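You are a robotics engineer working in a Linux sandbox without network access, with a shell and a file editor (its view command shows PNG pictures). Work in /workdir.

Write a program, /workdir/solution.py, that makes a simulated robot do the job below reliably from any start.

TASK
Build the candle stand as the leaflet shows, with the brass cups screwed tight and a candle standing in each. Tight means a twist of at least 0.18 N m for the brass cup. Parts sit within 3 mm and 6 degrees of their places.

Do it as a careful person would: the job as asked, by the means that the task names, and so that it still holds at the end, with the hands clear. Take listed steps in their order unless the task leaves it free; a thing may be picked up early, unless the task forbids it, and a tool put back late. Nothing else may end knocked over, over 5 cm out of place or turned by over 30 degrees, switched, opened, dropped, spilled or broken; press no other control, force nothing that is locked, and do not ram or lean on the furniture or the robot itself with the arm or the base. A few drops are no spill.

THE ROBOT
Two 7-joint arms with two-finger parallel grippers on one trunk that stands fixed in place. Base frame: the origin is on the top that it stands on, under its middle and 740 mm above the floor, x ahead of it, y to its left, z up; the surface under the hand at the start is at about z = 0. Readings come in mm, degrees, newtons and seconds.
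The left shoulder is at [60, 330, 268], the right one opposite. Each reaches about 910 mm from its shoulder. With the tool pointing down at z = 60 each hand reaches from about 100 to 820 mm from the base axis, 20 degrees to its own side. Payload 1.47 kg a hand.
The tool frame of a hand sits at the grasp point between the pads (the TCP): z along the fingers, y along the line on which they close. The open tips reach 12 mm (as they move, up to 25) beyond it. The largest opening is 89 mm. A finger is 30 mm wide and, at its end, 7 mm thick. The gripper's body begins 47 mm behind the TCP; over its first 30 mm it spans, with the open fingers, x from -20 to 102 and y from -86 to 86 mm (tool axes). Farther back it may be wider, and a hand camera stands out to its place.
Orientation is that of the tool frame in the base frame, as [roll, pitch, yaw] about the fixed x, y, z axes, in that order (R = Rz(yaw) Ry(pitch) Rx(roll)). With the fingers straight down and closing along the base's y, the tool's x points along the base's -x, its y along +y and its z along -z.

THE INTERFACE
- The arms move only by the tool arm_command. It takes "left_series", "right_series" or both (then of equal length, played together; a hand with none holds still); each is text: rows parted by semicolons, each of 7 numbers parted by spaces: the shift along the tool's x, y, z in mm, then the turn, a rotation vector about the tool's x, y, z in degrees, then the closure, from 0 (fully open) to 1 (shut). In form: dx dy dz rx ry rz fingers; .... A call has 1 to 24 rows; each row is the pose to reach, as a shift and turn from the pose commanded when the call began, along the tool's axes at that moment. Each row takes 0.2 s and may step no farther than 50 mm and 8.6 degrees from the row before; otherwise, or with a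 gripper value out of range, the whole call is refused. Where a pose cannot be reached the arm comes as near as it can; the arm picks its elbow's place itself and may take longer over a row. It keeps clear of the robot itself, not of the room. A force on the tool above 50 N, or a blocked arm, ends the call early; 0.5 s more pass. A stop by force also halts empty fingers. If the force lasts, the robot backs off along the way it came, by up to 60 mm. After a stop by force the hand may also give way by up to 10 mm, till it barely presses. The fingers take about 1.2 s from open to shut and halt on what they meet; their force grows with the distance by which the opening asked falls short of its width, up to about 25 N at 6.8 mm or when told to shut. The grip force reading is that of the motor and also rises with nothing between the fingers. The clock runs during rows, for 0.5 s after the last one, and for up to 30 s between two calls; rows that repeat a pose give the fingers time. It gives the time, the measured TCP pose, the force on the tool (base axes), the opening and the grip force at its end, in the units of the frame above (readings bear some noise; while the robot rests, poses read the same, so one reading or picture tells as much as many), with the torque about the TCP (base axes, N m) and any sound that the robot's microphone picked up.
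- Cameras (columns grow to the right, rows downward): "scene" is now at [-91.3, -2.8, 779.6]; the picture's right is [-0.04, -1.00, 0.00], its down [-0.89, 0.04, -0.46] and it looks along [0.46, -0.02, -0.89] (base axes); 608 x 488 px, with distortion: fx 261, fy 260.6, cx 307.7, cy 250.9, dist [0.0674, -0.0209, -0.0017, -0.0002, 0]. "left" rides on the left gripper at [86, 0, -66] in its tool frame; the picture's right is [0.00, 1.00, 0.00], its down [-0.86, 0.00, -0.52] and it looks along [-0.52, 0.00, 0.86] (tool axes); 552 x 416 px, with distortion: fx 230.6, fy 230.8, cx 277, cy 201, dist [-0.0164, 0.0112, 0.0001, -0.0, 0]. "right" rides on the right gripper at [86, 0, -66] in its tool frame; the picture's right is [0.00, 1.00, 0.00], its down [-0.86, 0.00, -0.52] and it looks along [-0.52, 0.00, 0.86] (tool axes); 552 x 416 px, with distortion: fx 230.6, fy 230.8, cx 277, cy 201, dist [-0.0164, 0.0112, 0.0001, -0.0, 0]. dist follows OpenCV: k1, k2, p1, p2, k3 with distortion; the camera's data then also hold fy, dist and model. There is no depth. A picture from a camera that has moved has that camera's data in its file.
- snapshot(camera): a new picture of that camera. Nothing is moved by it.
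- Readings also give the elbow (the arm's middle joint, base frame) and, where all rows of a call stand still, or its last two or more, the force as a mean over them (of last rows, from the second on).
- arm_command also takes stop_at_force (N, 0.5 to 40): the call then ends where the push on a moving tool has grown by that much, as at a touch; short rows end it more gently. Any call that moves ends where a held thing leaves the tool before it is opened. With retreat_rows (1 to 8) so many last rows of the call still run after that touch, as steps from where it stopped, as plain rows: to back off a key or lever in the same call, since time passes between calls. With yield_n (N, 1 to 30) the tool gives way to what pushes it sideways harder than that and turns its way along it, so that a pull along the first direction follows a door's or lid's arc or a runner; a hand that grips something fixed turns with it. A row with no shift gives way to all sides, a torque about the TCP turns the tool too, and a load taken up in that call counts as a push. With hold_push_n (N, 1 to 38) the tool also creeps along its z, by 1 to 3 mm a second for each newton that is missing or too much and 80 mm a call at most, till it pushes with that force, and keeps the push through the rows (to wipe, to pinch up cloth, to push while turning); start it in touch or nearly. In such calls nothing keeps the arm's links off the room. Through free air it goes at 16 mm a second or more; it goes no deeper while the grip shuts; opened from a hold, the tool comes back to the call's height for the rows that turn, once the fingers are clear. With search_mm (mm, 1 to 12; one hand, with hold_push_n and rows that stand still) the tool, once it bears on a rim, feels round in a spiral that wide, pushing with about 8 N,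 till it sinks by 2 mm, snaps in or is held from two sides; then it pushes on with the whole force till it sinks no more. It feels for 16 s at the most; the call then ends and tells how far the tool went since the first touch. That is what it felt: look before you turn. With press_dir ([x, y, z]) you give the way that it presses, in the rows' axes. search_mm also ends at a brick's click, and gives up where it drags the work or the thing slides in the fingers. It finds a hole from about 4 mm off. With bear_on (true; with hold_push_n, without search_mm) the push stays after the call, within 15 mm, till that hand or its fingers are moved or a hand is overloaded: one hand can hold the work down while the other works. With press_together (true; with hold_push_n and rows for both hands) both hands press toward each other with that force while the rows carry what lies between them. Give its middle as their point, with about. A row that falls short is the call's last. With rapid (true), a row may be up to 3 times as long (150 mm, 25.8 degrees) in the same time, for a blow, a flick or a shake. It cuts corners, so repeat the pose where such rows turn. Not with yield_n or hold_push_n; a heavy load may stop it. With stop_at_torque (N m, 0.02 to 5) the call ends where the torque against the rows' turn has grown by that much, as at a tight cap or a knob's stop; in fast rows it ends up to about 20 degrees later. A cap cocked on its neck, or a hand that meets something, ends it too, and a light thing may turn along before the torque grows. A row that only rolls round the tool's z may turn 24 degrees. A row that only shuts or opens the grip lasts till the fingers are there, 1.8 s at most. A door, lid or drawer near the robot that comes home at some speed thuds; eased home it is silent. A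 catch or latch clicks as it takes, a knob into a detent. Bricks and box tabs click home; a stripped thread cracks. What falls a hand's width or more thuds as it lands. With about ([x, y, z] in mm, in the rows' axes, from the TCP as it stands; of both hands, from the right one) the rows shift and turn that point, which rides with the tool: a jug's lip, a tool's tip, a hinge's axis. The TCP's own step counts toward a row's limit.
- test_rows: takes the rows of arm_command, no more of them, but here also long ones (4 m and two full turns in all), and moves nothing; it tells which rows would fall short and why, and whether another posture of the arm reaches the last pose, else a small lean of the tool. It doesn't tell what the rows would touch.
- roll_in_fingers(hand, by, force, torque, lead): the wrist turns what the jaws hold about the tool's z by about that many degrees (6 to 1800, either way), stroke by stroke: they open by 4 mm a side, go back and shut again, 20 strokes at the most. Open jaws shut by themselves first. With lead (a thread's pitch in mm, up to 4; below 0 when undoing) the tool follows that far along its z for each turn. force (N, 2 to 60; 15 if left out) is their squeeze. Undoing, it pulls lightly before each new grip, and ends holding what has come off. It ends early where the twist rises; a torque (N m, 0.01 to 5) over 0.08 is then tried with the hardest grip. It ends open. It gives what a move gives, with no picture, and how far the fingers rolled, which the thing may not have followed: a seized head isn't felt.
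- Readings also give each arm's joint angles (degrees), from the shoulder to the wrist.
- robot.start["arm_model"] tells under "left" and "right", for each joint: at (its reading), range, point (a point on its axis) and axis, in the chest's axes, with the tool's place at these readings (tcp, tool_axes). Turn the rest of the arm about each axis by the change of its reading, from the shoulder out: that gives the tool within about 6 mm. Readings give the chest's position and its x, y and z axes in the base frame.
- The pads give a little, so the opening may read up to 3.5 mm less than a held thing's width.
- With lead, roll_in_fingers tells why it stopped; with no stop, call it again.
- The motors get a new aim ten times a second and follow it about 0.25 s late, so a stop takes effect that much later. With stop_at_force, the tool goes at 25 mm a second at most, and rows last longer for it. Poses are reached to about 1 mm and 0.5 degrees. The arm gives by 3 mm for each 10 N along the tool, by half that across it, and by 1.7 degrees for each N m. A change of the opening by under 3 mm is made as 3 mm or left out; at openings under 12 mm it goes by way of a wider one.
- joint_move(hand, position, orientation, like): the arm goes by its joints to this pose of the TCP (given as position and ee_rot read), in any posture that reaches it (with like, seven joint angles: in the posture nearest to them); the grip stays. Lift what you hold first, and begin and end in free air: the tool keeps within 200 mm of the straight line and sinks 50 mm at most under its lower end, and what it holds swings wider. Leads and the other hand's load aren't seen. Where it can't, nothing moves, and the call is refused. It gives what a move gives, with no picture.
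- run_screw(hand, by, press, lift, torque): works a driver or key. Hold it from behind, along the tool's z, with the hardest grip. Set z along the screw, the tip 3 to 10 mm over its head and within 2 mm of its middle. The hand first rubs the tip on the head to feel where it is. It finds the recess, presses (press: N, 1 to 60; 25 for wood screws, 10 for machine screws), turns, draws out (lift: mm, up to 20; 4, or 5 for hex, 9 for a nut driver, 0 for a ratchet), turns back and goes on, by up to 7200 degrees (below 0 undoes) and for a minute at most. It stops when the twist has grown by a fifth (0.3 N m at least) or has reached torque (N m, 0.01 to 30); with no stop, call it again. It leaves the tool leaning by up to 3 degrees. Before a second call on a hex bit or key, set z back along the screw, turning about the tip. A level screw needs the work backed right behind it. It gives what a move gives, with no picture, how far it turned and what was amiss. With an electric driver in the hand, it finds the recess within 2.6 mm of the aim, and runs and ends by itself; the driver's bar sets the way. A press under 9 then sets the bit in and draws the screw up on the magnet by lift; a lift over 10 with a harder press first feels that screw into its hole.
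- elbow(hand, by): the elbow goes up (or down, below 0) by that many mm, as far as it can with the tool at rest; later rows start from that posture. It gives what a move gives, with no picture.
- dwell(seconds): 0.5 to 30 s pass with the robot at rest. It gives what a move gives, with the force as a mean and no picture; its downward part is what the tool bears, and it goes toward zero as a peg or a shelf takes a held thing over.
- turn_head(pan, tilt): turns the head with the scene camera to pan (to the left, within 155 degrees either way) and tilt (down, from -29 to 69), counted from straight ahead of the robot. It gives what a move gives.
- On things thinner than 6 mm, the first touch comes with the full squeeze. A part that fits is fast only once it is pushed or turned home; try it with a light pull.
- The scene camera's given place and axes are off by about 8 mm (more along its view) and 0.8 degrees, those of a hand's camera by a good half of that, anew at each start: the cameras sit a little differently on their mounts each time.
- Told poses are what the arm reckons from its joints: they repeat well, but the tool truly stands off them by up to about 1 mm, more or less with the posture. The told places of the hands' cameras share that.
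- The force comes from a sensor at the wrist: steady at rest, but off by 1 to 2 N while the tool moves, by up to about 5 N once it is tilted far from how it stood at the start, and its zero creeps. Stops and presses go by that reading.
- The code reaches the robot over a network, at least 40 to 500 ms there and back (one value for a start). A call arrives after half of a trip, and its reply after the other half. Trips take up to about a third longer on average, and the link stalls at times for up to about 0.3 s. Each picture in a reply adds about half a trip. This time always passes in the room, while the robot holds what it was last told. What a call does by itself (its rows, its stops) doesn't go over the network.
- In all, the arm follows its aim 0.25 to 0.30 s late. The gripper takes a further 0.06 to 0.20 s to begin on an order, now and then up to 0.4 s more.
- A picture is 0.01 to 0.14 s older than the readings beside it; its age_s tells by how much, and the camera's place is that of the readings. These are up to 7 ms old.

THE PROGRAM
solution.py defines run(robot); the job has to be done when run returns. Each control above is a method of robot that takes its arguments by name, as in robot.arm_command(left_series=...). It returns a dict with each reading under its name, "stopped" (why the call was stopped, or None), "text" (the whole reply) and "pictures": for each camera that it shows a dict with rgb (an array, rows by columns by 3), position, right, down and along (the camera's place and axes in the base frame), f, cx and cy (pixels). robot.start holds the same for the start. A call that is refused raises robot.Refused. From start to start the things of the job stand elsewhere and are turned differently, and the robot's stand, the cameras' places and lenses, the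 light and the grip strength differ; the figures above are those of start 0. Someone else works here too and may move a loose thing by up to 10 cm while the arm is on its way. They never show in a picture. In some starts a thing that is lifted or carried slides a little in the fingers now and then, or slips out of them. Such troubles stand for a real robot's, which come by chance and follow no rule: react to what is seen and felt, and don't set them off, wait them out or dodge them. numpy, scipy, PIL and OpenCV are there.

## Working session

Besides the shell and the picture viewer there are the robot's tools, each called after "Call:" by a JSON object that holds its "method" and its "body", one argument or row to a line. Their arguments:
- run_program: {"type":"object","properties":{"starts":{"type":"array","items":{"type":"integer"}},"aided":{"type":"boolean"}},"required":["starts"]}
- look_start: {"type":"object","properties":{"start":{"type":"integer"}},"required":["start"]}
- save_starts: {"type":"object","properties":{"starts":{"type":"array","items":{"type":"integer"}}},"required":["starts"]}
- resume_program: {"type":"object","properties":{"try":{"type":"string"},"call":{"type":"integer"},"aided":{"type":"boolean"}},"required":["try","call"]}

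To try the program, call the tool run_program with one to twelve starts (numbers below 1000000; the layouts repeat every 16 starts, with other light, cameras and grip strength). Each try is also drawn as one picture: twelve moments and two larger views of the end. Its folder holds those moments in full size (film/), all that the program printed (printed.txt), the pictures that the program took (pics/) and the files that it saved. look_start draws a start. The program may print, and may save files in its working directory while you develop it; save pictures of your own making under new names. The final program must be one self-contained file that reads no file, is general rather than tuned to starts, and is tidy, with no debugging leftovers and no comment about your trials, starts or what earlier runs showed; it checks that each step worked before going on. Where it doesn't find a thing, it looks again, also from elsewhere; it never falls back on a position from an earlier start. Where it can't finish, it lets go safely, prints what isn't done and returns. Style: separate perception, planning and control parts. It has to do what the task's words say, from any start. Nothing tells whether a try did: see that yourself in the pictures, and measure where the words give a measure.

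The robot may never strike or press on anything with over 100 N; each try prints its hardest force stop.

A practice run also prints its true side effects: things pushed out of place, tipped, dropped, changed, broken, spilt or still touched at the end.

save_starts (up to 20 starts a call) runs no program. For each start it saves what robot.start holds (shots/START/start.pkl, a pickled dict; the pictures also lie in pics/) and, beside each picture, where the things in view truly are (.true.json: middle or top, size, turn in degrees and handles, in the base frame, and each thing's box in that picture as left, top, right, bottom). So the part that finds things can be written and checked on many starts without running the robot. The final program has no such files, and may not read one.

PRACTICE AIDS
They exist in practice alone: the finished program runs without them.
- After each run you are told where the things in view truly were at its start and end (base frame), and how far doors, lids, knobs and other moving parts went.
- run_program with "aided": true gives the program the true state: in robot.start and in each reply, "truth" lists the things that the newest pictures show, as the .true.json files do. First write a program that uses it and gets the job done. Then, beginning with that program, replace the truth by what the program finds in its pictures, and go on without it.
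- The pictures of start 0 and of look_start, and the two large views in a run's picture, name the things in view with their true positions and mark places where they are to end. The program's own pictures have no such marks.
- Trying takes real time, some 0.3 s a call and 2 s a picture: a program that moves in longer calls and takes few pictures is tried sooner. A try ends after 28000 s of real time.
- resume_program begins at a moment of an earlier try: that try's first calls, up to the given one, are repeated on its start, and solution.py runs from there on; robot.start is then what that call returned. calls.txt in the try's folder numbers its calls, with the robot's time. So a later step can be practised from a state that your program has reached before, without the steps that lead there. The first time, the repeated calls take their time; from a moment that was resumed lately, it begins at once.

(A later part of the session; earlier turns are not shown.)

```bash
cd /workdir && sed -n '200,460p' solution.py
```

```text
# ======================================================================================

def sample(image, pixels):
    """Bilinear samples of an image at an (n, m, 2) array of pixels."""
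    return cv2.remap(image, pixels.astype(np.float32), None, cv2.INTER_LINEAR, borderMode=cv2.BORDER_REPLICATE)


class View:
    """A picture without distortion, and the camera that took it."""

    def __init__(self, picture, mount):
        self.focal = np.array([picture['f'], picture.get('fy', picture['f'])], float)
        self.centre = np.array([picture['cx'], picture['cy']], float)
        lens = np.array([[self.focal[0], 0, self.centre[0]], [0, self.focal[1], self.centre[1]], [0, 0, 1]])
        self.rgb = cv2.undistort(np.ascontiguousarray(picture['rgb'], np.uint8), lens,
                                 np.array(picture.get('dist', np.zeros(5)), float))
        self.size = np.array(self.rgb.shape[1::-1])
        axes = np.stack([picture['right'], picture['down'], picture['along']], 1)
        self.told = Pose(picture['position'], nearest_rotation(axes))
        self.remount(mount)
        self.smooth = cv2.GaussianBlur(self.rgb.astype(np.float32), (0, 0), 0.7) + 8
        self.level = cv2.GaussianBlur(self.smooth, (0, 0), 3.0)
        r, g, b = cv2.split(np.log(self.smooth))
        self.colour = cv2.merge([(r + g + b) / 3, r - g, (r + g) / 2 - b])  # lightness, redness, yellowness
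        self.blind = np.zeros(self.rgb.shape[:2], np.uint8)
        self.paint = {}
        self.shade = 0.12   # a step in shade counts for less than one in colour, since shadows make such steps too

    def remount(self, mount):
        self.camera = self.told @ Pose().nudged(mount)

    def project(self, points, camera=None):
        local = (camera or self.camera).local(points)
        return local[..., :2] / np.maximum(local[..., 2:], 5) * self.focal + self.centre

    def ray(self, pixel):
        return unit(self.camera.R @ np.r_[(pixel - self.centre) / self.focal, 1])

    def at_height(self, pixel, z):
        ray = self.ray(pixel)
        return self.camera.p + ray * (z - self.camera.p[2]) / min(ray[2], -1e-3)

    def scale(self, point):
        """Pixels to the mm at a point."""
        return self.focal[0] / max(self.camera.local(point)[2], 5)

    def without(self, clouds):
        """The same view, blind also where these convex point clouds cover it."""
        mask = np.zeros_like(self.blind)
        for cloud in clouds:
            if self.camera.local(cloud)[:, 2].mean() > 5:
                hull = cv2.convexHull(np.clip(self.project(cloud), -4000, 4000).round().astype(np.int32))
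                cv2.fillConvexPoly(mask, hull, 1)
        rest = copy.copy(self)
        rest.blind = self.blind | cv2.dilate(mask, np.ones((3, 3), np.uint8))
        return rest

    def unshaded(self):
        """The same view, for a thing off the ground, along whose outline no shadow falls."""
        view = copy.copy(self)
        view.shade = 0.33
        return view

    def shows(self, pixels):
        """Which of these pixels lie in the picture and are not covered."""
        inside = ((pixels > 2) & (pixels < self.size - 3)).all(-1)
        u, v = np.moveaxis(np.clip(pixels, 0, self.size - 1).round().astype(int), -1, 0)
        return inside & (self.blind[v, u] == 0)


def hull_samples(view, cloud, spacing):
    """Evenly spaced points on the outline of a convex cloud, their outward picture normals, and the outline."""
    pixels = view.project(cloud).astype(np.float32)
    corner = cv2.convexHull(pixels, returnPoints=False)[:, 0]
    following = np.roll(corner, -1)
    sides = pixels[following] - pixels[corner]
    lengths = np.linalg.norm(sides, axis=1) + 1e-9
    ends = np.cumsum(lengths)
    along = np.linspace(0, ends[-1], int(np.clip(ends[-1] / spacing, 12, 160)), endpoint=False)
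    k = np.searchsorted(ends, along, side='right')
    rest = ((ends[k] - along) / lengths[k])[:, None]
    normals = np.c_[sides[k, 1], -sides[k, 0]] / lengths[k, None]
    return rest * cloud[corner[k]] + (1 - rest) * cloud[following[k]], normals, pixels[corner]


def contour(view, shape, pose):
    """The visible edges of a shape: points, picture normals, and which of them are dark on the inside."""
    outlines = [hull_samples(view, pose.apply(piece), 2.0) for piece in shape.pieces]
    found = []
    for own, (points, normals, _) in enumerate(outlines):
        keep = np.ones(len(points), bool)
        for other, (_, _, hull) in enumerate(outlines):
            if other != own:
                keep &= [cv2.pointPolygonTest(hull, tuple(p), True) < -0.7 for p in view.project(points)]
        found.append((points[keep], normals[keep], np.full(keep.sum(), shape.paint == 'dark')))
    if shape.bore:
        for end in (1, -1) if shape.two_way else (1,):
            ring = pose.apply(lathe((shape.bore[0], end * shape.bore[1])))
            if angle_between(end * pose.axis, view.camera.p - ring.mean(0)) < 66:
                points, normals, _ = hull_samples(view, ring, 1.5)
                found.append((points, normals, np.ones(len(points), bool)))
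    points, normals, dark = (np.concatenate(column) for column in zip(*found))
    seen = view.shows(view.project(points))
    return points[seen], normals[seen], dark[seen]


EDGE_STEP = 0.5
GLARE = 0.3     # pixels by which light bleeds into a dark thing
EDGE_MIX = np.array([[1, 1, 1], [1, -1, 0], [0.25, 0.25, -0.5]], np.float32).T


def edge_profiles(view, paint, points, normals, dark, reach):
    """Edge strength along each normal, from -reach to reach pixels; higher where the paint ends outward."""
    steps = np.arange(-reach, reach + 0.01, EDGE_STEP)
    line = view.project(points)[:, None] + normals[:, None] * steps[:, None]
    out = normals[:, None]
    change = (sample(view.smooth, line + out) - sample(view.smooth, line - out)) / sample(view.level, line) @ EDGE_MIX
    strength = np.linalg.norm(change * (view.shade, 1, 1), axis=2)
    liking = np.ones_like(strength)
    if paint in view.paint:
        ending = sample(view.paint[paint], line - 2 * out) - sample(view.paint[paint], line + 2 * out)
        liking = np.clip(0.4 + ending, 0.15, 1.0)
    strength[dark], liking[dark] = np.maximum(change[dark, :, 0], 0) * 0.18, 1.0
    return steps, strength, liking


def best_shift(view, shape, pose, reach):
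    """The shift in the picture, up to reach pixels, that lays most of a contour on edges, and that share."""
    points, normals, dark = contour(view, shape, pose)
    if len(points) < 8:
        return np.zeros(2), 0.0
    steps, strength, liking = edge_profiles(view, shape.paint, points, normals, dark, 1.5 * reach + 1)
    grid = np.arange(-reach, reach + 0.01, max(0.7, reach / 12))
    shifts = np.stack(np.meshgrid(grid, grid), -1).reshape(-1, 2)
    index = np.clip(np.round((shifts @ normals.T - steps[0]) / EDGE_STEP).astype(int), 0, len(steps) - 1)
    votes = (np.tanh(strength / 0.12) * liking)[np.arange(len(points)), index].mean(1)
    return shifts[votes.argmax()], float(votes.max())


def edge_offsets(view, paint, points, normals, dark, reach):
    """For each contour point: how far out its edge lies (pixels), and a weight from 0 to 1."""
    steps, strength, liking = edge_profiles(view, paint, points, normals, dark, reach + 1)
    inner = strength[:, 1:-1]
    peak = (inner >= strength[:, :-2]) & (inner >= strength[:, 2:])
    merit = np.sqrt(strength) * liking * np.exp(-0.5 * (steps / reach) ** 2)
    k = (merit[:, 1:-1] * peak).argmax(1) + 1
    each = np.arange(len(k))
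    before, top, after = strength[each, k - 1], strength[each, k], strength[each, k + 1]
    fraction = np.clip((after - before) / (2 * np.maximum(2 * top - before - after, 1e-6)), -0.5, 0.5)
    weight = np.clip((top * liking[each, k] - 0.02) / 0.06, 0, 1) * peak.any(1)
    return steps[k] + fraction * EDGE_STEP + GLARE * dark, weight


def fit(targets, start, freedom, prior=None, reaches=(4, 3, 2, 1.5, 1.5)):
    """Lays the contours of a rigid body on the edges in some views.

    Each target is a view and a shape in the body's frame. The columns of freedom (6 x n) are the shifts
    and turns by which the body may plausibly differ from the prior pose.
    Returns the pose and the share of the contours that lies on edges.
    """
    pose, prior, support = start, prior or start, 0.0
    for reach in reaches:
        rows, misses, weights = [], [], []
        for view, shape in targets:
            points, normals, dark = contour(view, shape, pose)
            if len(points) < 6:
                continue
            miss, weight = edge_offsets(view, shape.paint, points, normals, dark, reach)
            local = view.camera.local(points)
            gain = normals * view.focal / local[:, 2:]
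            push = np.c_[gain, -(gain * local[:, :2]).sum(1) / local[:, 2]] @ view.camera.R.T
            rows.append(np.c_[push, np.radians(np.cross(points - pose.p, push))] @ freedom)
            misses.append(miss)
            weights.append(weight)
        if not rows:
            return pose, 0.0
        rows, misses, weights = np.vstack(rows), np.concatenate(misses), np.concatenate(weights)
        away = np.linalg.lstsq(freedom, np.r_[pose.p - prior.p, turn_vector(pose.R @ prior.R.T)], rcond=None)[0]
        step = np.zeros(len(away))
        for _ in range(4):
            w = weights / (1 + ((misses - rows @ step) / (0.35 * reach)) ** 2)
            step = np.linalg.solve(rows.T * w @ rows + np.eye(len(step)), rows.T * w @ misses - away)
        pose = pose.nudged(freedom @ step)
        support = float(np.mean(weights / (1 + ((misses - rows @ step) / 1.1) ** 4)))
    return pose, support


def leeway(shift, rise, lean, spin=0.0):
    """Plausible departures along and about the base axes."""
    amounts = np.array([shift, shift, rise, lean, lean, spin], float)
    return np.diag(amounts)[:, amounts > 0]


def finger_tip(opening):
    """How far the finger tips reach beyond the TCP."""
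    return 25 - 55 * (1 - np.sqrt(1 - (opening / 110 - 0.148) ** 2))


def hand_clouds(opening, slack):
    """The parts of a hand that its own camera sees, in tool axes, each grown by slack."""
    tip, inner = finger_tip(opening), opening / 2 - slack
    wide, narrow = (-15 - slack, 15 + slack), (-12 - slack, 12 + slack)
    clouds = [block((-25, 24 + slack), (-56, 56), (-60, -45 + slack))]
    for side in (-1, 1):
        clouds.append(block(wide, side * np.array([inner, opening / 2 + 12 + slack]), (tip - 37, tip + slack)))
        clouds.append(np.vstack([block(narrow, side * np.array([inner + 2, opening / 2 + 17]), (tip - 45, tip - 33)),
                                 block(narrow, side * np.array([14, 58 + opening / 3]), (-60, tip - 66))]))
    return clouds


ARM_FEET = {'left': np.array([60.0, 330.0, 0.0]), 'right': np.array([60.0, -330.0, 0.0])}
ROBOT_CLOUDS = [lathe((53, 0), (53, 45)), block((-135, 72), (-28, 28), (45, 106)),
                np.vstack([block((-45, 22), (-20, 20), (100,)), block((-100, -35), (-20, 20), (330,))])]
for foot in ARM_FEET.values():
    ROBOT_CLOUDS += [lathe((66, 0), (66, 14)) + foot, lathe((52, 0), (56, 300)) + foot,
                     block((-95, 0), (-25, 25), (5, 45)) + foot]


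# Redness and yellowness of each paint against the green board, and their spread across and along the
# direction in which the colour of the light shifts them.
PAINTS = {
    'board': ((0.0, 0.01), 0.035, 0.09), 'table': ((0.36, 0.38), 0.04, 0.07), 'grey': ((0.15, 0.02), 0.04, 0.10),
    'pine': ((0.54, 0.59), 0.06, 0.09), 'brass': ((0.44, 1.05), 0.14, 0.20), 'red': ((0.88, 0.49), 0.11, 0.11),
    'dark': ((0.40, 0.20), 0.06, 0.07),
}
LIGHT_AXES = np.array([[0.8, 0.6], [-0.6, 0.8]], np.float32)


def board_tint(views):
    """The colour in which a camera shows the board, the greenest large thing in its pictures."""
    colours = np.vstack([v.colour[v.blind == 0][::7] for v in views])
    colours = colours[colours[:, 0] > np.percentile(colours[:, 0], 20), 1:]
    across = colours @ LIGHT_AXES[:, 0]
    return np.median(colours[across < np.percentile(across, 6) + 0.035], axis=0)


def classify(view, tint):
    """Gives a view its paints: for each, the likelihood that a pixel has it."""
    chroma = cv2.GaussianBlur(view.colour, (0, 0), 0.6)[..., 1:] - tint
    across, along = cv2.split(chroma.astype(np.float32) @ LIGHT_AXES)
    fits = {}
    for name, (mean, narrow, wide) in PAINTS.items():
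        a, b = map(float, np.array(mean) @ LIGHT_AXES)
        fits[name] = (1 + (((across - a) / narrow) ** 2 + ((along - b) / wide) ** 2) / 5) ** -3.5
    total = sum(fits.values()) + 1e-3
    view.paint = {name: value / total for name, value in fits.items()}


CELL = 4.0
GRID = np.stack(np.meshgrid(np.arange(-200, 900, CELL), np.arange(-860, 760, CELL), indexing='ij'), -1)


def top_view(view, image, z):
    """An image laid on the ground plan at heights z, and the cells that the view shows."""
    points = np.dstack([GRID, np.broadcast_to(z, GRID.shape[:2])])
    pixels = view.project(points)
    steep = np.linalg.norm(GRID - view.camera.p[:2], axis=2) < 2.4 * (view.camera.p[2] - z)
    seen = view.shows(pixels) & steep & (view.camera.local(points)[..., 2] > 20)
    return sample(image, pixels) * seen, seen.astype(np.float32)
```

```bash
cd /workdir && sed -n '578,780p;818,870p;1005,1078p' solution.py
```

```text
        return Room(far, right, left, (far, 0.0, 0.0))
    return Room(far, right, left, (np.percentile(front[span], 15) - CELL, ys[span[0]], ys[span[-1]]))


def paint_share(targets, pose):
    """How much of a shape's picture has its paint."""
    total = count = 0.0
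    for view, shape in targets:
        inner = pose.apply(np.vstack([piece.mean(0) + (piece[::3] - piece.mean(0)) * k
                                      for piece in shape.pieces for k in (0.45, 0.8)]))
        pixels = view.project(inner)
        seen = view.shows(pixels)
        total += sample(view.paint[shape.paint], pixels[None])[0, seen].sum()
        count += seen.sum()
    return total / max(count, 20)


BORE_LEANS = np.array([turn(Z * heading) @ turn(Y * lean)
                       for lean in range(1, 79, 2) for heading in np.arange(0, 360, 120 / lean)])


def bore_direction(view, centre):
    """The direction from a ball's middle to the darkest spot on it, and how much darker than its rim that spot is."""
    frames = swing(Z, unit(view.camera.p - centre)) @ BORE_LEANS
    pixels = view.project(centre + lathe((2.5, 17.1), (6.8, 17.8))[::5] @ frames.transpose(0, 2, 1))
    light = sample(view.colour[..., 0], pixels)
    depth = (np.sort(light[:, 8:], 1)[:, 2] - light[:, :8].mean(1)) * view.shows(pixels[:, :8]).all(1)
    return frames[depth.argmax(), :, 2], float(depth.max())


def facing_bore(views, pose):
    """A ball's pose, turned if its bore is not where the views should show it; and whether they show it well."""
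    way, depth, view = max(((*bore_direction(view, pose.p), view) for view in views), key=lambda spot: spot[1])
    shown = depth > max(0.25, 0.17 * view.scale(pose.p))
    if not shown:
        way, toward = pose.axis, unit(views[0].camera.p - pose.p)
        plain = abs(toward @ way) > max(0.37, 0.45 / views[0].scale(pose.p))
        if plain and views[0].shows(views[0].project(pose.p + way * np.sign(toward @ way) * 17)):
            way = unit(np.cross(toward, np.cross(way, toward)))
    full = shown and angle_between(way, view.camera.p - pose.p) < 66
    way = way * np.sign(way @ pose.axis + 1e-6)
    if angle_between(way, pose.axis) > (10 if full else 14):
        pose = Pose(pose.p, swing(pose.axis, way) @ pose.R)
    return pose, full


@dataclass(eq=False)
class Sighting:
    kind: str
    pose: Pose
    quality: float


def rated_fit(targets, start, freedom, prior=None):
    """Fits a body and rates the fit by its edges and its paint."""
    pose, support = fit(targets, start, freedom, prior)
    return pose, support * min(1.0, paint_share(targets, pose) / 0.6)


def fit_part(views, kind, start, freedom, prior=None):
    """Fits a part and rates the fit. A ball's outline tells little of its axis, so that is taken from its bore."""
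    shape, prior = SHAPES[kind], prior or start
    if kind == 'ball' and freedom[3:].any():
        shifts, outline = freedom * np.repeat([[1], [0]], 3, axis=0), Shape(shape.paint, shape.pieces)
        start, shown = facing_bore(views, fit([(view, outline) for view in views], start, shifts, prior)[0])
        freedom, prior = freedom if shown else shifts, Pose(prior.p, start.R)
    return rated_fit([(view, shape) for view in views], start, freedom, prior)


def appraise(views, kind, start, freedom, prior=None):
    pose, quality = fit_part(views, kind, start, freedom, prior)
    axis = -pose.axis if SHAPES[kind].two_way and pose.axis[2] < 0 else pose.axis
    return Sighting(kind, Pose(pose.p, swing(Z, axis)), quality)


def distinct(sightings):
    """The best of each group of sightings that share a place."""
    kept = []
    for s in sorted(sightings, key=lambda s: -s.quality):
        if all(np.linalg.norm(s.pose.p - other.pose.p) > 25 for other in kept):
            kept.append(s)
    return kept


def centred(view, shape, pose, reach):
    """A pose moved over the ground, by up to about reach mm, to where the contour fits best; and how well."""
    shift, votes = best_shift(view, shape, pose, max(3.0, reach * view.scale(pose.p)))
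    return Pose(view.at_height(view.project(pose.p) + shift, pose.p[2]), pose.R), votes


def leaning_axes(kind):
    """Directions in which a part's axis may come to rest."""
    leans = {'knob': (38, 70, 105, 180), 'cup': (50, 80, 104, 180), 'disc': (24, 90)}[kind]
    return [turn(Z * heading) @ turn(Y * lean) @ Z for lean in leans
            for heading in (range(0, 360, 30) if lean < 180 else (0,))]


def examine_upright(views, kind, xy, board):
    """The best fit of a part that stands upright at about xy; near an edge, on either side of it."""
    shape, grounds = SHAPES[kind], {float(board.ground(xy, margin)) for margin in (-20, 0, 20)}
    starts = [centred(views[0], shape, Pose([*xy[:2], z + shape.height / 2]), 14)[0] for z in grounds]
    return max((appraise(views, kind, start, leeway(10, 0.5, 0)) for start in starts), key=lambda s: s.quality)


def examine(views, kind, xy, board):
    """The pose of a loose part of this kind at about xy: upright if that explains the views, else leaning."""
    shape, view = SHAPES[kind], views[0]
    upright = examine_upright(views, kind, xy, board)
    if kind == 'ball' or upright.quality > 0.8:
        starts = [upright.pose]
    else:
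        tries = [centred(view, shape, board.resting(shape, xy, swing(Z, axis)), 14) for axis in leaning_axes(kind)]
        starts = [pose for pose, _ in sorted(tries, key=lambda t: -t[1])[:3]] + [upright.pose]
    leaning = max((appraise(views, kind, s, leeway(10, 2.0, 15), board.resting(shape, s.p, s.R)) for s in starts),
                  key=lambda s: s.quality)
    if leaning.pose.tilt > 9 and leaning.quality > upright.quality + (-0.02 if kind == 'ball' else 0.05):
        return leaning
    return upright


def find_parts(views, board, wanted, kinds, look=examine):
    """The loose parts of these kinds that the views show at the places that wanted(xy) accepts."""
    found, heights = [], 22 + BASE_HEIGHT * board.on_base(GRID, -10)
    for paint in sorted({SHAPES[kind].paint for kind in kinds}):
        scores = np.array([blob_score(view, paint, heights) for view in views])
        for cell in peaks(np.sort(scores, axis=0)[-2:].mean(0), 0.3, 30):
            if not wanted(GRID[cell]):
                continue
            merit = scores[(slice(None),) + cell]
            order = np.argsort([-m * np.sqrt(v.scale([*GRID[cell], 22])) for m, v in zip(merit, views)])
            clear = [views[k] for k in order[:3] if merit[k] > 0.5 * merit[order[0]]]
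            best = max((look(clear, kind, GRID[cell], board) for kind in SHAPES if SHAPES[kind].paint == paint),
                       key=lambda s: s.quality)
            if best.quality > 0.45 and best.kind in kinds:
                found.append(best)
    return distinct(found)


RACKED_CANDLE = Shape('red', [np.maximum(SHAPES['candle'].cloud, (-np.inf, -np.inf, RACK_DEPTH - 58))])


def examine_candle(views, near):
    """A candle that stands at about this pose; a rack may hide its foot."""
    pose, quality = rated_fit([(view, RACKED_CANDLE) for view in views], near, leeway(5, 0.3, 0))
    return Sighting('candle', pose, quality)


def standing_candles(views, board, rack):
    """The upright candles; until the rack's place is known, they are all taken to be in it."""
    def foot(xy):
        return RACK_TOP - RACK_DEPTH if rack is None or inside_rectangle(rack, RACK_HALF, xy) > 0 else board.ground(xy)

    return [examine_candle(views, Pose([*xy, foot(xy) + SHAPES['candle'].height / 2])) for xy in upright_candles(views)]


def lying_candles(views, board):
    shape = SHAPES['candle']
    cover, seen = fused_top_view(views, ['red'], BOARD_TOP + shape.radius)
    count, labels = cv2.connectedComponents((cover > 0.4 * seen + 0.1).astype(np.uint8))
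    found = []
    for patch in (GRID[labels == k].astype(np.float32) for k in range(1, count)):
        if len(patch) > 60:
            frame, _ = rectangle(patch, 0.0)
            starts = [board.resting(shape, frame.p, swing(Z, end * frame.R[:, 0])) for end in (1, -1)]
            fits = [appraise(views, 'candle', start, leeway(10, 2, 5, 10)) for start in starts]
            found.append(max(fits, key=lambda s: s.quality))
    return [s for s in found if s.quality > 0.45]


def find_held(view, tool, kind, expected):
    """How a part lies in the fingers, given how it should lie (both in tool axes); and how well that fits.

    One picture tells little of the distance, and of a candle's nothing. So the part is taken to be at the expected
    height unless the picture is explained clearly better by its having slid between the pads. A cup's short way down
    to its thread is judged by that height, so there a slight rise, which is no way to slide, is not believed.
    """
    view, shape, start = view.unshaded(), SHAPES[kind], tool @ expected
    (x, y, _), still = tool.R.T, np.zeros(3)

    def fitted(guess, doubtful_way, along, across, lean):
        way = unit(doubtful_way - y * (doubtful_way @ y))
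        freedom = np.array([[*way * along, *still], [*np.cross(way, y) * across, *still], [*y * 0.3, *still],
                            [*still, *y * lean], [*still, *x * (2 if kind == 'ball' else 0.5)]]).T
        return fit_part([view], kind, guess, freedom, start)

    def merit(found):
        pose, quality = found
        return quality - 0.012 * np.linalg.norm(pose.p - start.p) - 0.003 * angle_between(pose.axis, start.axis)

    best = fitted(start, Z, 0.15, 2, 3)
    if merit(best) < 0.88:
        slides = [slide for slide in block(range(-12, 13, 3), (0,), range(-12, 13, 3)) if np.linalg.norm(slide) < 13]
        guesses = [Pose(start.p + tool.R @ slide, turn(y * lean) @ start.R)
                   for slide in slides for lean in ((0,) if kind == 'ball' else (0, -10, 10, -22, 22, -40, 40))]
        guesses.sort(key=lambda guess: -merit((guess, best_shift(view, shape, guess, 3.0)[1])))
        sight, depth = start.p - view.camera.p, 0.3 if kind == 'candle' else 3
        slid = max((fitted(guess, sight, depth, 3, 10) for guess in guesses[:6]), key=merit)
        best = slid if merit(slid) > merit(best) + 0.03 else best
    pose, quality = best
    if kind == 'cup' and 0 < pose.p[2] - start.p[2] < 4:
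        pose = Pose([*pose.p[:2], start.p[2]], pose.R)
    return tool.inverse() @ pose, quality


@dataclass
class Shot:
    """A picture from a hand's camera, with that hand's pose and opening, and clouds that cover what it holds."""
    picture: dict
    tool: Pose
    opening: float
    load: list = field(default_factory=list)


class Camera:
    """A hand's camera: how it sits off its told place, and how it shows colours."""

    def __init__(self):
        self.mount, self.tint, self.slack = np.zeros(6), None, 6.0

    def develop(self, shot, subject=None):
        """A view that is blind to the robot, or only to what of it stands in front of a subject's place."""
        view = View(shot.picture, self.mount)
        hand = [shot.tool.apply(cloud) for cloud in hand_clouds(shot.opening, self.slack)]
        view = view.without(hand + shot.load + in_front(ROBOT_CLOUDS, view, subject))
        if self.tint is not None:
            classify(view, self.tint)
        return view

    def balance(self, shots):
        self.tint = board_tint([self.develop(shot) for shot in shots])

    def calibrate(self, shots, board):
        """Finds the mount with which upright parts, seen from several sides, keep their places."""
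        views = [self.develop(shot) for shot in shots]

        def level(xy):
            return board.inside(xy) > -250 and abs(board.inside(xy)) > 25

        marks = distinct([s for view in views for s in find_parts([view], board, level, SMALL_KINDS, examine_upright)
                          if s.quality > 0.7])
        guess = np.array([board.resting(SHAPES[mark.kind], mark.pose.p).p for mark in marks])
        places = guess
        for reach in (12, 0):
            sights = [(view, k, pixel) for view in views for k, mark in enumerate(marks)
                      for pixel in centre_pixel(view, SHAPES[mark.kind], Pose(places[k]), reach)]
            if len(sights) < len(marks) + 4:
                return False
            self.mount, places = adjust_mount(sights, guess)
            for view in views:
                view.remount(self.mount)
        self.slack = 1.5
        return True


SMALL_KINDS = BEADS + ('cup',)

    def clear_of_stand(self, view, subject=None):
        """A view that is blind to the stacks on the stand, or only to those in front of a subject's place."""
        return view.without(in_front(self.seated_clouds(self.stand), view, subject))

    def find_loose(self, views):
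        """Lists the loose parts anew, from views of the whole table."""
        views = [self.clear_of_stand(view) for view in views]
        standing = [s for s in standing_candles(views, self.ground, self.rack) if self.open_ground(s.pose.p)]
        if len(standing) > 1 and (self.rack is None or len(standing) == 3 == self.needed('candle')):
            self.rack = rectangle(np.float32([s.pose.p[:2] for s in standing]), RACK_TOP)[0]
        views = [view.without([c for s in standing for c in clouds_of('candle', s.pose)]) for view in views]
        found = standing + lying_candles(views, self.ground)
        found += find_parts(views, self.ground, self.open_ground, SMALL_KINDS)
        for s in found:
            s.quality -= 0.15 * self.doubts(s)
        self.loose = []
        for kind in SHAPES:
            ranked = distinct([s for s in found if s.kind == kind and self.open_ground(s.pose.p)])
            self.loose += [s for k, s in enumerate(ranked) if k < self.needed(kind) or s.quality > 0.72]

    def forget(self, part):
        self.doubtful.append(part.pose.p)
        self.loose = [s for s in self.loose if s is not part]

    def doubts(self, part):
        return sum(np.linalg.norm(part.pose.p - place) < 8 for place in self.doubtful)

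    def missing(self):
        return [kind for kind in SHAPES if sum(s.kind == kind for s in self.loose) < self.needed(kind)]

    def refit(self, view, part, reach):
        """Fits a loose part to a close view; tells whether it lies within reach of where it was thought to."""
        view = self.clear_of_stand(view, part.pose.p)
        if part.kind == 'candle' and part.pose.tilt < 30:
            seen = examine_candle([view], part.pose)
        else:
            lean = 8 if part.pose.tilt > 0 or part.kind == 'ball' else 0
            seen = appraise([view], part.kind, part.pose, leeway(5, 0.15, lean))
        if part.kind != 'candle' and seen.quality < (0.9 if part.pose.tilt > 0 else 0.6):
            afresh = examine([view], part.kind, seen.pose.p, self.ground)
            seen = afresh if afresh.quality > seen.quality + 0.07 else seen
        edges = fit([(view.unshaded(), SHAPES[part.kind])], seen.pose, leeway(0.1, 0, 0), reaches=(1.5,))[1]
        unclear = max(seen.quality, edges) < 0.47 - 0.07 * self.doubts(part)
        if unclear or np.linalg.norm(seen.pose.p - part.pose.p) > reach:
            return False
        axis = Z if part.pose.tilt == 0 and seen.pose.tilt < 7 else seen.pose.axis
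        axis = -axis if SHAPES[part.kind].two_way and axis @ part.pose.axis < 0 else axis
        part.pose = Pose(seen.pose.p, swing(part.pose.axis, axis) @ part.pose.R)
        return True

    def notice(self, view):
        """Adds the parts that a view shows where none was known."""
        def unknown(xy):
            near = np.linalg.norm(xy - view.camera.p[:2]) < 1.3 * view.camera.p[2]
            return near and self.open_ground(xy) and all(np.linalg.norm(xy - s.pose.p[:2]) > 14 for s in self.loose)

        tall = [c for s in self.loose if s.kind == 'candle' for c in clouds_of(s.kind, s.pose)]
        for seen in find_parts([self.clear_of_stand(view).without(tall)], self.ground, unknown, SMALL_KINDS):
            whole = view.shows(view.project(seen.pose.apply(SHAPES[seen.kind].cloud))).mean() > 0.8
            if seen.quality > 0.65 and whole and unknown(seen.pose.p[:2]):
                self.loose = [s for s in self.loose if np.linalg.norm(s.pose.p - seen.pose.p) > 28] + [seen]


# ======================================================================================
# Planning
# ======================================================================================

DOWN = np.diag([-1.0, 1.0, -1.0])   # the tool's axes with the fingers straight down
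HAND_CAMERA = np.array([86.0, 0.0, -66.0])
FULL_OPENING = 88.7
APPROACH = 55.0     # length of the last, straight stretch toward a part
LOOK_GAP = 25.0     # how far over its rod a part is held for the last look
STROKE_STEP = 23.0  # roll of one row when screwing
MARGINS = (2.0, -3.0)   # least gap between the padded outlines of hand and obstacles: as a rule, and at a pinch
```

```bash
cd /workdir && sed -n '1856,2397p' solution.py
```

```text
@dataclass
class Load:
    """A part in a hand."""
    side: str
    kind: str
    grip: Pose
    width: float


class Job:
    def __init__(self, robot):
        self.link = Link(robot)
        self.hands = {side: Hand(self.link, side) for side in ('right', 'left')}
        self.arms = {side: Arm(side, robot.start) for side in self.hands}
        self.cameras = {side: Camera() for side in self.hands}
        self.world = World()
        self.load = None
        self.last_side = 'right'
        self.barred = {side: [] for side in self.hands}

    # ---- Getting about

    def obstacles(self, side, **but):
        idle = other_side(side)
        return obstacles_of(self.world, self.arms[idle].balls(self.hands[idle].posture[None], whole=True)[0], **but)

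    def carried(self, side):
        return self.load if self.load and self.load.side == side else None

    def load_balls(self, side):
        load = self.carried(side)
        return load and part_balls(load.kind, load.grip)

    def rise(self, side):
        """Takes a hand up to cruising height, at first by the way that leads out from between things."""
        hand, load = self.hands[side], self.carried(side)
        height = self.obstacles(side).top + 20 + (hang_of(load.kind) if load else 20)
        if hand.aim.p[2] < height - 30:
            out = way_in(hand.aim) + (off_body(load.kind, hand.aim.apply(load.grip.p)) if load else 0)
            if np.linalg.norm(out[:2]) > 3:
                hand.move(hand.aim.shifted(out))
        if hand.aim.p[2] < height - 5:
            hand.move(hand.aim.shifted(Z * (height - hand.aim.p[2])))

    def travel(self, side, pose, posture):
        """Swings an arm to a pose by a free way; tells whether there was one."""
        arm, hand, refused = self.arms[side], self.hands[side], []
        self.last_side = side
        while np.abs(hand.posture - posture).max() > 6 or np.linalg.norm(hand.aim.p - pose.p) > 0.1:
            way = route(arm, hand.posture, posture, self.obstacles(side), hand.opening, self.load_balls(side), refused)
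            if way is None or len(refused) > 2:
                return False
            try:
                for leg, q in enumerate(way, 1):
                    hand.swing(pose if leg == len(way) else arm.pose(q), q)
                break
            except Refusal:
                refused.append((hand.posture, q))
        return True

    def rest_posture(self, side, rest):
        return self.arms[side].posture(hand_pose(side, *RESTS[rest]))

    def resting_arm(self, side, rest):
        return self.arms[side].balls(self.rest_posture(side, rest)[None], whole=True)[0]

    def rest(self, side, rest=0):
        if not self.travel(side, hand_pose(side, *RESTS[rest]), self.rest_posture(side, rest)):
            raise Setback(f'the {side} arm has no free way to its resting place')

    def go_to_first(self, side, dives):
        """Goes to the hover of the first of these dives that the arm can make."""
        for dive in dives[:5]:
            if self.travel(side, dive.hover, dive.posture) and self.hands[side].can_reach([dive.near, dive.goal]):
                return dive
        return None

    # ---- Looking

    def snapshot(self, side):
        shot, load = self.hands[side].snapshot(), self.carried(side)
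        if load:
            shot.load = clouds_of(load.kind, shot.tool @ load.grip)
        return shot

    def look(self, side, subject=None):
        return self.cameras[side].develop(self.snapshot(side), subject)

    def look_round(self, lookouts):
        """Pictures from each hand at these lookouts, raised where something is in the way."""
        shots = {side: [] for side in self.hands}
        order = sorted(self.hands, key=lambda side: np.linalg.norm(self.hands[side].pose.p - ARM_FEET[side]))
        self.rest(order[0])
        for side in reversed(order):
            arm, hand, obstacles, load = self.arms[side], self.hands[side], self.obstacles(side), self.load_balls(side)
            for lookout in lookouts:
                for lift in (0, 60, 120):
                    pose = hand_pose(side, *lookout).shifted(Z * lift)
                    posture = arm.posture(pose)
                    if (posture is not None and arm.gap(posture[None], obstacles, hand.opening, load)[0] > 15
                            and self.travel(side, pose, posture)):
                        shots[side].append(self.snapshot(side))
                        break
            self.rest(side)
        return shots

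    def survey(self):
        """Finds everything on the table anew; looks from further places if something is missing."""
        world, shots = self.world, {side: [] for side in self.hands}
        for side, hand in self.hands.items():
            if hand.closure > 0 and not self.carried(side):
                hand.open_to(FULL_OPENING)
        for lookouts in (LOOKOUTS, OTHER_LOOKOUTS):
            for side, taken in self.look_round(lookouts).items():
                shots[side] += taken
            if world.room is None and not self.learn_room(shots):
                continue
            views = [self.cameras[side].develop(shot) for side in shots for shot in shots[side]]
            if world.find_stand(views):
                if not self.load:
                    world.rider = world.height_on_rod(views, world.next_seat)
                world.find_loose(views)
                if not world.missing():
                    return
        if world.stand is None:
            raise Setback('the stand was not found', survey=True)

    def learn_room(self, shots):
        """Calibrates the cameras and finds the board and the walls; tells whether that worked."""
        def views():
            return [self.cameras[side].develop(shot) for side in shots for shot in shots[side]]

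        for side, camera in self.cameras.items():
            camera.balance(shots[side])
        board = find_board(views())
        if board is None or not all([camera.calibrate(shots[side], board) for side, camera in self.cameras.items()]):
            return False
        self.world.board = find_board(views())
        self.world.room = find_room(views(), self.world.board)
        return True

    def check_load(self):
        """Makes sure that the part is still in the fingers."""
        load = self.load
        if abs(self.hands[load.side].opening - load.width) > 0.45 * load.width:
            self.hold(None)
            raise Setback(f'the {load.kind} slipped out of the fingers')

    def look_at_load(self):
        """Finds how the part lies in the fingers; returns the view of what is behind it."""
        load, hand = self.load, self.hands[self.load.side]
        self.check_load()
        view = self.cameras[load.side].develop(hand.snapshot(), hand.pose.p)
        grip, quality = find_held(view, hand.pose, load.kind, load.grip)
        if quality > 0.45:
            load.grip = grip
        return view.without(clouds_of(load.kind, hand.pose @ load.grip))

    def look_at_part(self, fetch, goal, reach):
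        """Checks that a part and its surroundings are as planned for; returns the dive to this goal, made to fit."""
        world, side, part, hand = self.world, fetch.side, fetch.part, self.hands[fetch.side]
        before, view = part.pose, self.look(side, part.pose.p)
        there = world.refit(view, part, reach)
        if not there:
            world.forget(part)
        world.notice(view.without(ROBOT_CLOUDS))
        if not there:
            raise Setback(f'the {part.kind} is not where it was')
        now = Pose(part.pose.p, before.R) if fetch.grasp.rough else part.pose
        width = np.ptp(part.pose.apply(SHAPES[part.kind].cloud) @ goal.R[:, 1])
        if (fetch.grasp.rough and width > fetch.grasp.width + 8) or angle_between(now.axis, before.axis) > 15:
            raise Setback(f'the {part.kind} does not lie as it seemed to')
        goal = off_ground(world.ground, now @ before.inverse() @ goal, fetch.grasp.width)
        dive, = plan_dives(self.arms[side], [goal], way_to(part.kind, goal), self.obstacles(side, but_part=part),
                           hand.opening, hang_of(part.kind), hand.posture, fetch.margin - 2)
        if dive is None:
            raise Setback(f'something is in the way of the {part.kind}')
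        return dive

    def check_stand(self, views, rod):
        if not self.world.track_stand(views, rod):
            raise Setback('the stand is not where it was', survey=True)

    def look_at_rod(self, side, seat):
        """Finds whether a part is on the rod of this seat, and how high."""
        world = self.world
        view = self.look(side, world.seat_pose(seat).p)
        self.check_stand([view], seat.rod)
        world.rider = world.height_on_rod([view], seat)

    # ---- Fetching

    def hold(self, load):
        self.load, self.world.in_hand = load, load is not None

    def choose_fetch(self, seat):
        world = self.world
        for margin, rest in itertools.product(MARGINS, range(len(RESTS))):
            plans = []
            for side, arm in self.arms.items():
                plans += [plan_fetch(arm, world, part, seat, self.resting_arm(other_side(side), rest), rest,
                                     self.hands[side].posture, self.barred[side], margin)
                          for part in world.loose if part.kind == seat.kind]
            if any(plans):
                return min(filter(None, plans), key=lambda plan: plan.cost + 3 * (1 - plan.part.quality))
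        self.barred = {side: [] for side in self.hands}
        raise Setback(f'no {seat.kind} was found that a hand can take', survey=True)

    def take(self, fetch):
        """Picks a loose part up and lifts it."""
        side, part, grasp, hand = fetch.side, fetch.part, fetch.grasp, self.hands[fetch.side]
        self.rest(other_side(side), fetch.rest)
        hand.open_to(grasp.opening)
        if not self.go_to_first(side, [fetch.dive]):
            self.barred[side].append(grasp.tool)
            raise Setback(f'the {side} hand cannot get at the {part.kind} that way')
        if out_of_sight(hand.aim, part.pose.p):
            hand.move(hand.aim.shifted((fetch.dive.near.p - hand.aim.p) * 0.6))
        dive = self.look_at_part(fetch, grasp.tool, 15)
        hand.move(dive.near)
        dive = self.look_at_part(fetch, dive.goal, 6)
        try:
            if np.linalg.norm(dive.near.p - hand.aim.p) > 2:
                hand.move(dive.near)
            hand.move(dive.goal, step=5, stop_at_force=6)
            hand.shut()
            if not grasp.holds(hand.opening):
                hand.open_to(grasp.opening)
                raise Setback(f'the fingers did not close properly on the {part.kind}')
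        except Setback:
            self.barred[side].append(grasp.tool)
            self.world.forget(part)
            raise
        self.world.loose.remove(part)
        self.hold(Load(side, part.kind, gripped(hand.pose, part, grasp), hand.opening))
        aside = off_body(part.kind, part.pose.p)
        hand.move(dive.near.shifted(aside), step=14)
        hand.move(dive.hover.shifted(aside))
        self.check_load()

    def set_down(self):
        """Puts the part in the hand down on a free place of the board."""
        load, world = self.load, self.world
        side, hand = load.side, self.hands[load.side]
        self.look_at_load()
        self.rise(side)
        arm, obstacles = self.arms[side], self.obstacles(side)
        dives = plan_set_down(arm, world, load.kind, load.grip, load.width, obstacles, hand.posture)
        dives = by_ease_of_retaking(arm, world, load.kind, load.grip, dives, obstacles, hand.posture)
        dive = self.go_to_first(side, dives)
        if dive is None:
            raise Setback(f'there is no place to put the {load.kind} down')
        hand.move(dive.near, step=5, stop_at_force=6)
        self.check_load()
        hand.glide(dive.goal.shifted(Z * -0.5), step=3, stop_at_force=4)
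        part = hand.pose @ load.grip
        hand.open_to(load.width + 16)
        self.hold(None)
        R = swing(Z, part.axis) if part.tilt > 15 else np.eye(3)
        world.loose.append(Sighting(load.kind, world.board.resting(SHAPES[load.kind], part.p, R), 0.9))
        hand.move(dive.near, step=14)
        hand.move(dive.hover)

    def carry_to(self, seat):
        """Brings a part over its seat, by way of the board if it cannot be taken with a fitting grip."""
        for _ in range(4):
            if not self.load:
                self.take(self.choose_fetch(seat))
            load, side = self.load, self.load.side
            dives = plan_seating(self.arms[side], self.world, seat, load.grip, load.width,
                                 self.obstacles(side, but_rod=seat.rod), self.hands[side].posture)
            if self.go_to_first(side, dives):
                return
            self.set_down()
        raise Setback(f'no grip was found with which to seat the {seat.kind}')

    # ---- Seating

    def depth_on(self, seat):
        """How far the part in the hand is down on its rod or in its cup; below 0 while it is above."""
        home = self.world.seat_pose(seat)
        return seat.entry - float((self.hands[self.load.side].pose.apply(self.load.grip.p) - home.p) @ home.axis)

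    def tool_at(self, seat, depth):
        """The pose in which the hand holds its part in line with a seat, at this depth."""
        home = self.world.seat_pose(seat)
        return aligned(self.hands[self.load.side].aim, self.load.grip, home.apply(Z * (seat.entry - depth)), home.axis)

    def sight(self, seat, views):
        """Measures the part in the hand and its rod in one more picture; the way down was planned for its grip."""
        planned = self.load.grip
        views.append(self.look_at_load())
        self.check_stand(views[-2:], seat.rod)
        if angle_between(self.load.grip.axis, planned.axis) > 10 or not can_seat(seat.kind, self.load.grip):
            raise Setback(f'the {seat.kind} has turned in the fingers')

    def is_on(self, seat):
        """Whether a picture shows that the part in the hand went onto its rod or into its cup, and not past it."""
        load, grip = self.load, self.load.grip
        self.check_stand([self.look_at_load()], seat.rod)
        off = self.world.seat_pose(seat).local(self.hands[load.side].pose.apply(load.grip.p))[:2]
        load.grip = grip if seat.kind == 'candle' else load.grip
        return np.linalg.norm(off) < 8

    def engage(self, seat):
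        """Gets the part started on its rod or in its cup, feeling for the way in if it catches.

        The camera is least sure along its own heading, so the later attempts aim a little to either side of that.
        """
        load, hand, views = self.load, self.hands[self.load.side], []
        self.sight(seat, views)
        for aside in (0, 0, 2.5, -2.5):
            hand.move(self.tool_at(seat, -LOOK_GAP))
            self.sight(seat, views)
            load.grip = load.grip.shifted(np.cross(Y, load.grip.axis) * aside)
            if not hand.glide(self.tool_at(seat, -3), step=5, stop_at_force=3):
                hand.glide(self.tool_at(seat, seat.started + 2), step=1, stop_at_force=3)
            for radius, rows in ((1.2, 12), (2.3, 14)):
                if self.depth_on(seat) < seat.started:
                    hand.stir(-self.world.stand.axis, radius, rows)
            depth = self.depth_on(seat)
            if depth >= seat.started and self.is_on(seat) and (seat.kind == 'cup' or self.lower(seat)):
                return
            self.check_load()
            if depth < seat.started and not -1.5 < depth < 2.5:
                load.grip = touched(load.grip, self.world.stand.axis @ hand.pose.R, depth)
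            hand.move(hand.aim.shifted(self.world.stand.axis * (self.depth_on(seat) + 6)), step=6)
            views = []
        self.set_down()
        raise Setback(f'the {seat} did not go on')

    def lower(self, seat):
        """Slides the part down as far as the hand can go with it; tells whether it is far enough on to be let go."""
        load, hand, down = self.load, self.hands[self.load.side], -self.world.stand.axis
        goal, bead = seat.entry - release_height(seat, load.grip, load.width), seat.kind in BEADS
        for force in (4, 4, 7, 7):
            stopped = hand.glide(hand.aim.shifted(down * (goal - self.depth_on(seat))), step=4 if bead else 2,
                                 stop_at_force=force, yield_n=2)
            rest = goal - self.depth_on(seat)
            if rest < 10:
                return True
            if stopped:
                hand.stir(down, 0.7, 6)
        return self.depth_on(seat) > 20

    def regrip(self, seat):
        """Takes hold of the part that is on its rod but not yet home."""
        world, hold = self.world, HOLDS[seat.kind][0]
        grip = pad_grips(hold, 0.0)[0][1].inverse()
        plans = [(dive.cost, side, dive) for side, arm in self.arms.items()
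                 for dive in plan_seating(arm, world, seat, grip, hold.width,
                                          obstacles_of(world, self.resting_arm(other_side(side), 0), but_rod=seat.rod),
                                          self.hands[side].posture)[:3]]
        for _, side, dive in sorted(plans, key=lambda plan: plan[0]):
            self.rest(other_side(side))
            if self.go_to_first(side, [dive]):
                break
        else:
            raise Setback(f'no hand can get at the {seat}')
        hand = self.hands[side]
        hand.open_to(hold.width + 18)
        self.look_at_rod(side, seat)
        if world.rider is None:
            raise Setback(f'there is no {seat}')
        home = world.seat_pose(seat)
        height = max(world.rider + 2, release_height(seat, grip, hold.width))
        hand.move(aligned(hand.aim, grip, home.apply(Z * (seat.entry + LOOK_GAP)), home.axis))
        hand.move(aligned(hand.aim, grip, home.apply(Z * height), home.axis), step=5, stop_at_force=6)
        hand.shut()
        if abs(hand.opening - hold.width + 1) > 4:
            raise Setback(f'the fingers did not close properly on the {seat}')
        self.hold(Load(side, seat.kind, grip.shifted(Z * (height - world.rider)), hand.opening))
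        world.rider = None

    def screw(self, side, seat):
        """Runs the cup in the hand down its thread, stroke by stroke, and tightens it."""
        hand, wide = self.hands[side], HOLDS['cup'][0].width + 9
        back, forth = plan_stroke(self.arms[side], hand.posture, self.obstacles(side, but_rod=seat.rod), wide)
        if back + forth < 60:
            raise Setback('there is no room to turn the cup')
        level, at, snug = hand.aim.p - hand.aim.axis * 1.5, 0.0, False
        hand.run([np.r_[Z * 1.0, 0, 0, 0]])
        for _ in range(int(2500 / (back + forth)) + 2):
            if forth - at > 5:
                angle, snug = hand.roll(forth - at, THREAD_PITCH * (forth - at) / 360, stop_at_torque=0.1)
                at += angle
            hand.open_to(wide)
            start = float(np.clip(at, -back, forth - 60)) if snug else -back
            hand.roll(start - at, (level - hand.aim.p) @ hand.aim.axis)
            at, zero = start, hand.twist()
            hand.shut()
            if snug:
                angle, twist = self.tighten(hand, zero)
                at += angle
                if twist >= TIGHT:
                    print(f'The {seat} was tightened with {twist:.2f} N m.')
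                    return
        raise Setback('the cup does not come tight')

    @staticmethod
    def tighten(hand, zero):
        """Turns a snug cup on in small steps, pressing the stand down; returns the angle and the greatest twist."""
        angle, most, spare = hand.roll(2, 4.0)[0], 0.0, 4
        while True:
            most = max(most, hand.twist() - zero)
            spare -= most >= TIGHT
            if most >= FIRM or spare == 0 or angle > 42:
                return angle, most
            angle += hand.roll(3 if most < 0.2 else 2, 0.15)[0]

    def mount(self, seat):
        """Puts a part in its place on the stand and checks that it is there."""
        world = self.world
        if not self.load and world.rider is None:
            self.level_stand()
        if world.rider is not None and abs(world.rider) < seat.tolerance and seat.kind != 'cup':
            return world.seat_next()
        if world.rider is None:
            self.carry_to(seat)
            self.engage(seat)
        else:
            self.regrip(seat)
            if seat.kind != 'cup':
                self.lower(seat)
        load, side, hand = self.load, self.load.side, self.hands[self.load.side]
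        self.hold(None)
        world.rider = 0.0
        if seat.kind == 'cup':
            self.screw(side, seat)
        hand.open_to(load.width + 14)
        axis = world.stand.axis
        top = world.seat_pose(seat).apply(Z * (seat.entry + SHAPES[seat.kind].height / 2))
        hand.move(hand.aim.shifted(axis * max(0.0, (top - hand.aim.p) @ axis + 35)))
        self.look_at_rod(side, seat)
        if world.rider is None or abs(world.rider) >= seat.tolerance:
            raise Setback(f'the {seat} is not in its place')
        self.rise(side)
        world.seat_next()

    def level_stand(self):
        """If the stand hangs over the board's edge, lifts it by its middle rod and sets it flat on the board."""
        world = self.world
        if stands_firmly(world) or any(seat.rod == 1 and seat.head > 60 for seat in world.seated):
            return
        sides = sorted(self.hands, key=lambda side: np.linalg.norm(world.stand.p - ARM_FEET[side]))
        for place, side in itertools.product(level_places(world), sides):
            hand = self.hands[side]
            dives = plan_stand_move(self.arms[side], world, place, self.obstacles(side, but_stand=True), hand.posture)
            if dives:
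                self.rest(other_side(side))
            if dives and self.go_to_first(side, dives[:1]):
                break
        else:
            return
        grip = world.stand.inverse() @ dives[0].goal
        hand.open_to(36)
        self.check_stand([self.look(side)], 1)
        hand.move(world.stand @ grip.shifted(Z * APPROACH))
        hand.move(world.stand @ grip, step=5, stop_at_force=6)
        hand.shut()
        held = Pose([*world.stand.p[:2], place.p[2] + 16], swing(world.stand.axis, Z) @ world.stand.R)
        try:
            if not 4 < hand.opening < 10:
                raise Setback('the fingers did not close on the middle rod', survey=True)
            hand.move(held @ grip, step=4)
            hand.move((place @ grip).shifted(Z * 16), step=8)
        finally:
            hand.glide(hand.aim.shifted(Z * -24), step=2.5, stop_at_force=9)
            world.stand = Pose([*(hand.pose @ grip.inverse()).p[:2], place.p[2]], place.R)
            hand.open_to(36)
        hand.move(hand.aim.shifted(Z * 110))
        self.check_stand([self.look(side)], 1)

    # ---- The whole

    def recover(self, setback):
        """Raises the hand and brings the picture of the table up to date."""
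        world, side = self.world, self.last_side
        hand = self.hands[side]
        if self.load and hand.opening < 0.55 * self.load.width:
            self.hold(None)
        if not self.load and hand.closure == 1:
            hand.open_to(max(hand.opening + 14, 50))
        self.rise(side)
        if world.stand and world.missing() and not setback.survey:
            view = self.look(side)
            if not self.load:
                world.rider = world.height_on_rod([view], world.next_seat)
            world.notice(view)
        if setback.survey or world.stand is None or world.missing():
            self.survey()

    def persist(self, step, *arguments, patience=16):
        """Runs a step until it works; tells whether it did. Looking all over the table uses patience up faster."""
        setback = None
        while patience > 0:
            try:
                if setback:
                    self.recover(setback)
                step(*arguments)
                return True
            except Setback as trouble:
                setback = trouble
            patience -= 3 if setback.survey else 1
        print(f'Giving up: {setback}.')
        return False

    def build(self):
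        if self.persist(self.survey, patience=8):
            while self.world.next_seat and self.persist(self.mount, self.world.next_seat):
                pass

    def let_go(self):
        """Puts down what is still held, on the spot if need be, and takes the hands clear."""
        if self.load:
            side, hand = self.load.side, self.hands[self.load.side]
            try:
                self.set_down()
            except Setback:
                hand.glide(hand.aim.shifted(Z * (BOARD_TOP - hand.aim.p[2])), step=5, stop_at_force=4)
                self.hold(None)
        for side in sorted(self.hands, key=lambda side: side != self.last_side):
            hand = self.hands[side]
            try:
                if hand.closure == 1:
                    hand.open_to(hand.opening + 14)
                self.rise(side)
                self.rest(side)
            except Setback as trouble:
                print(f'Not done: clearing the hands, as {trouble}.')

    def report(self):
        undone = [f'Not done: the {seat}.' for seat in self.world.seats if seat not in self.world.seated]
        print('\n'.join(undone) or 'The candle stand is built.')


def run(robot):
    job = Job(robot)
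    job.build()
    job.let_go()
    job.report()
```

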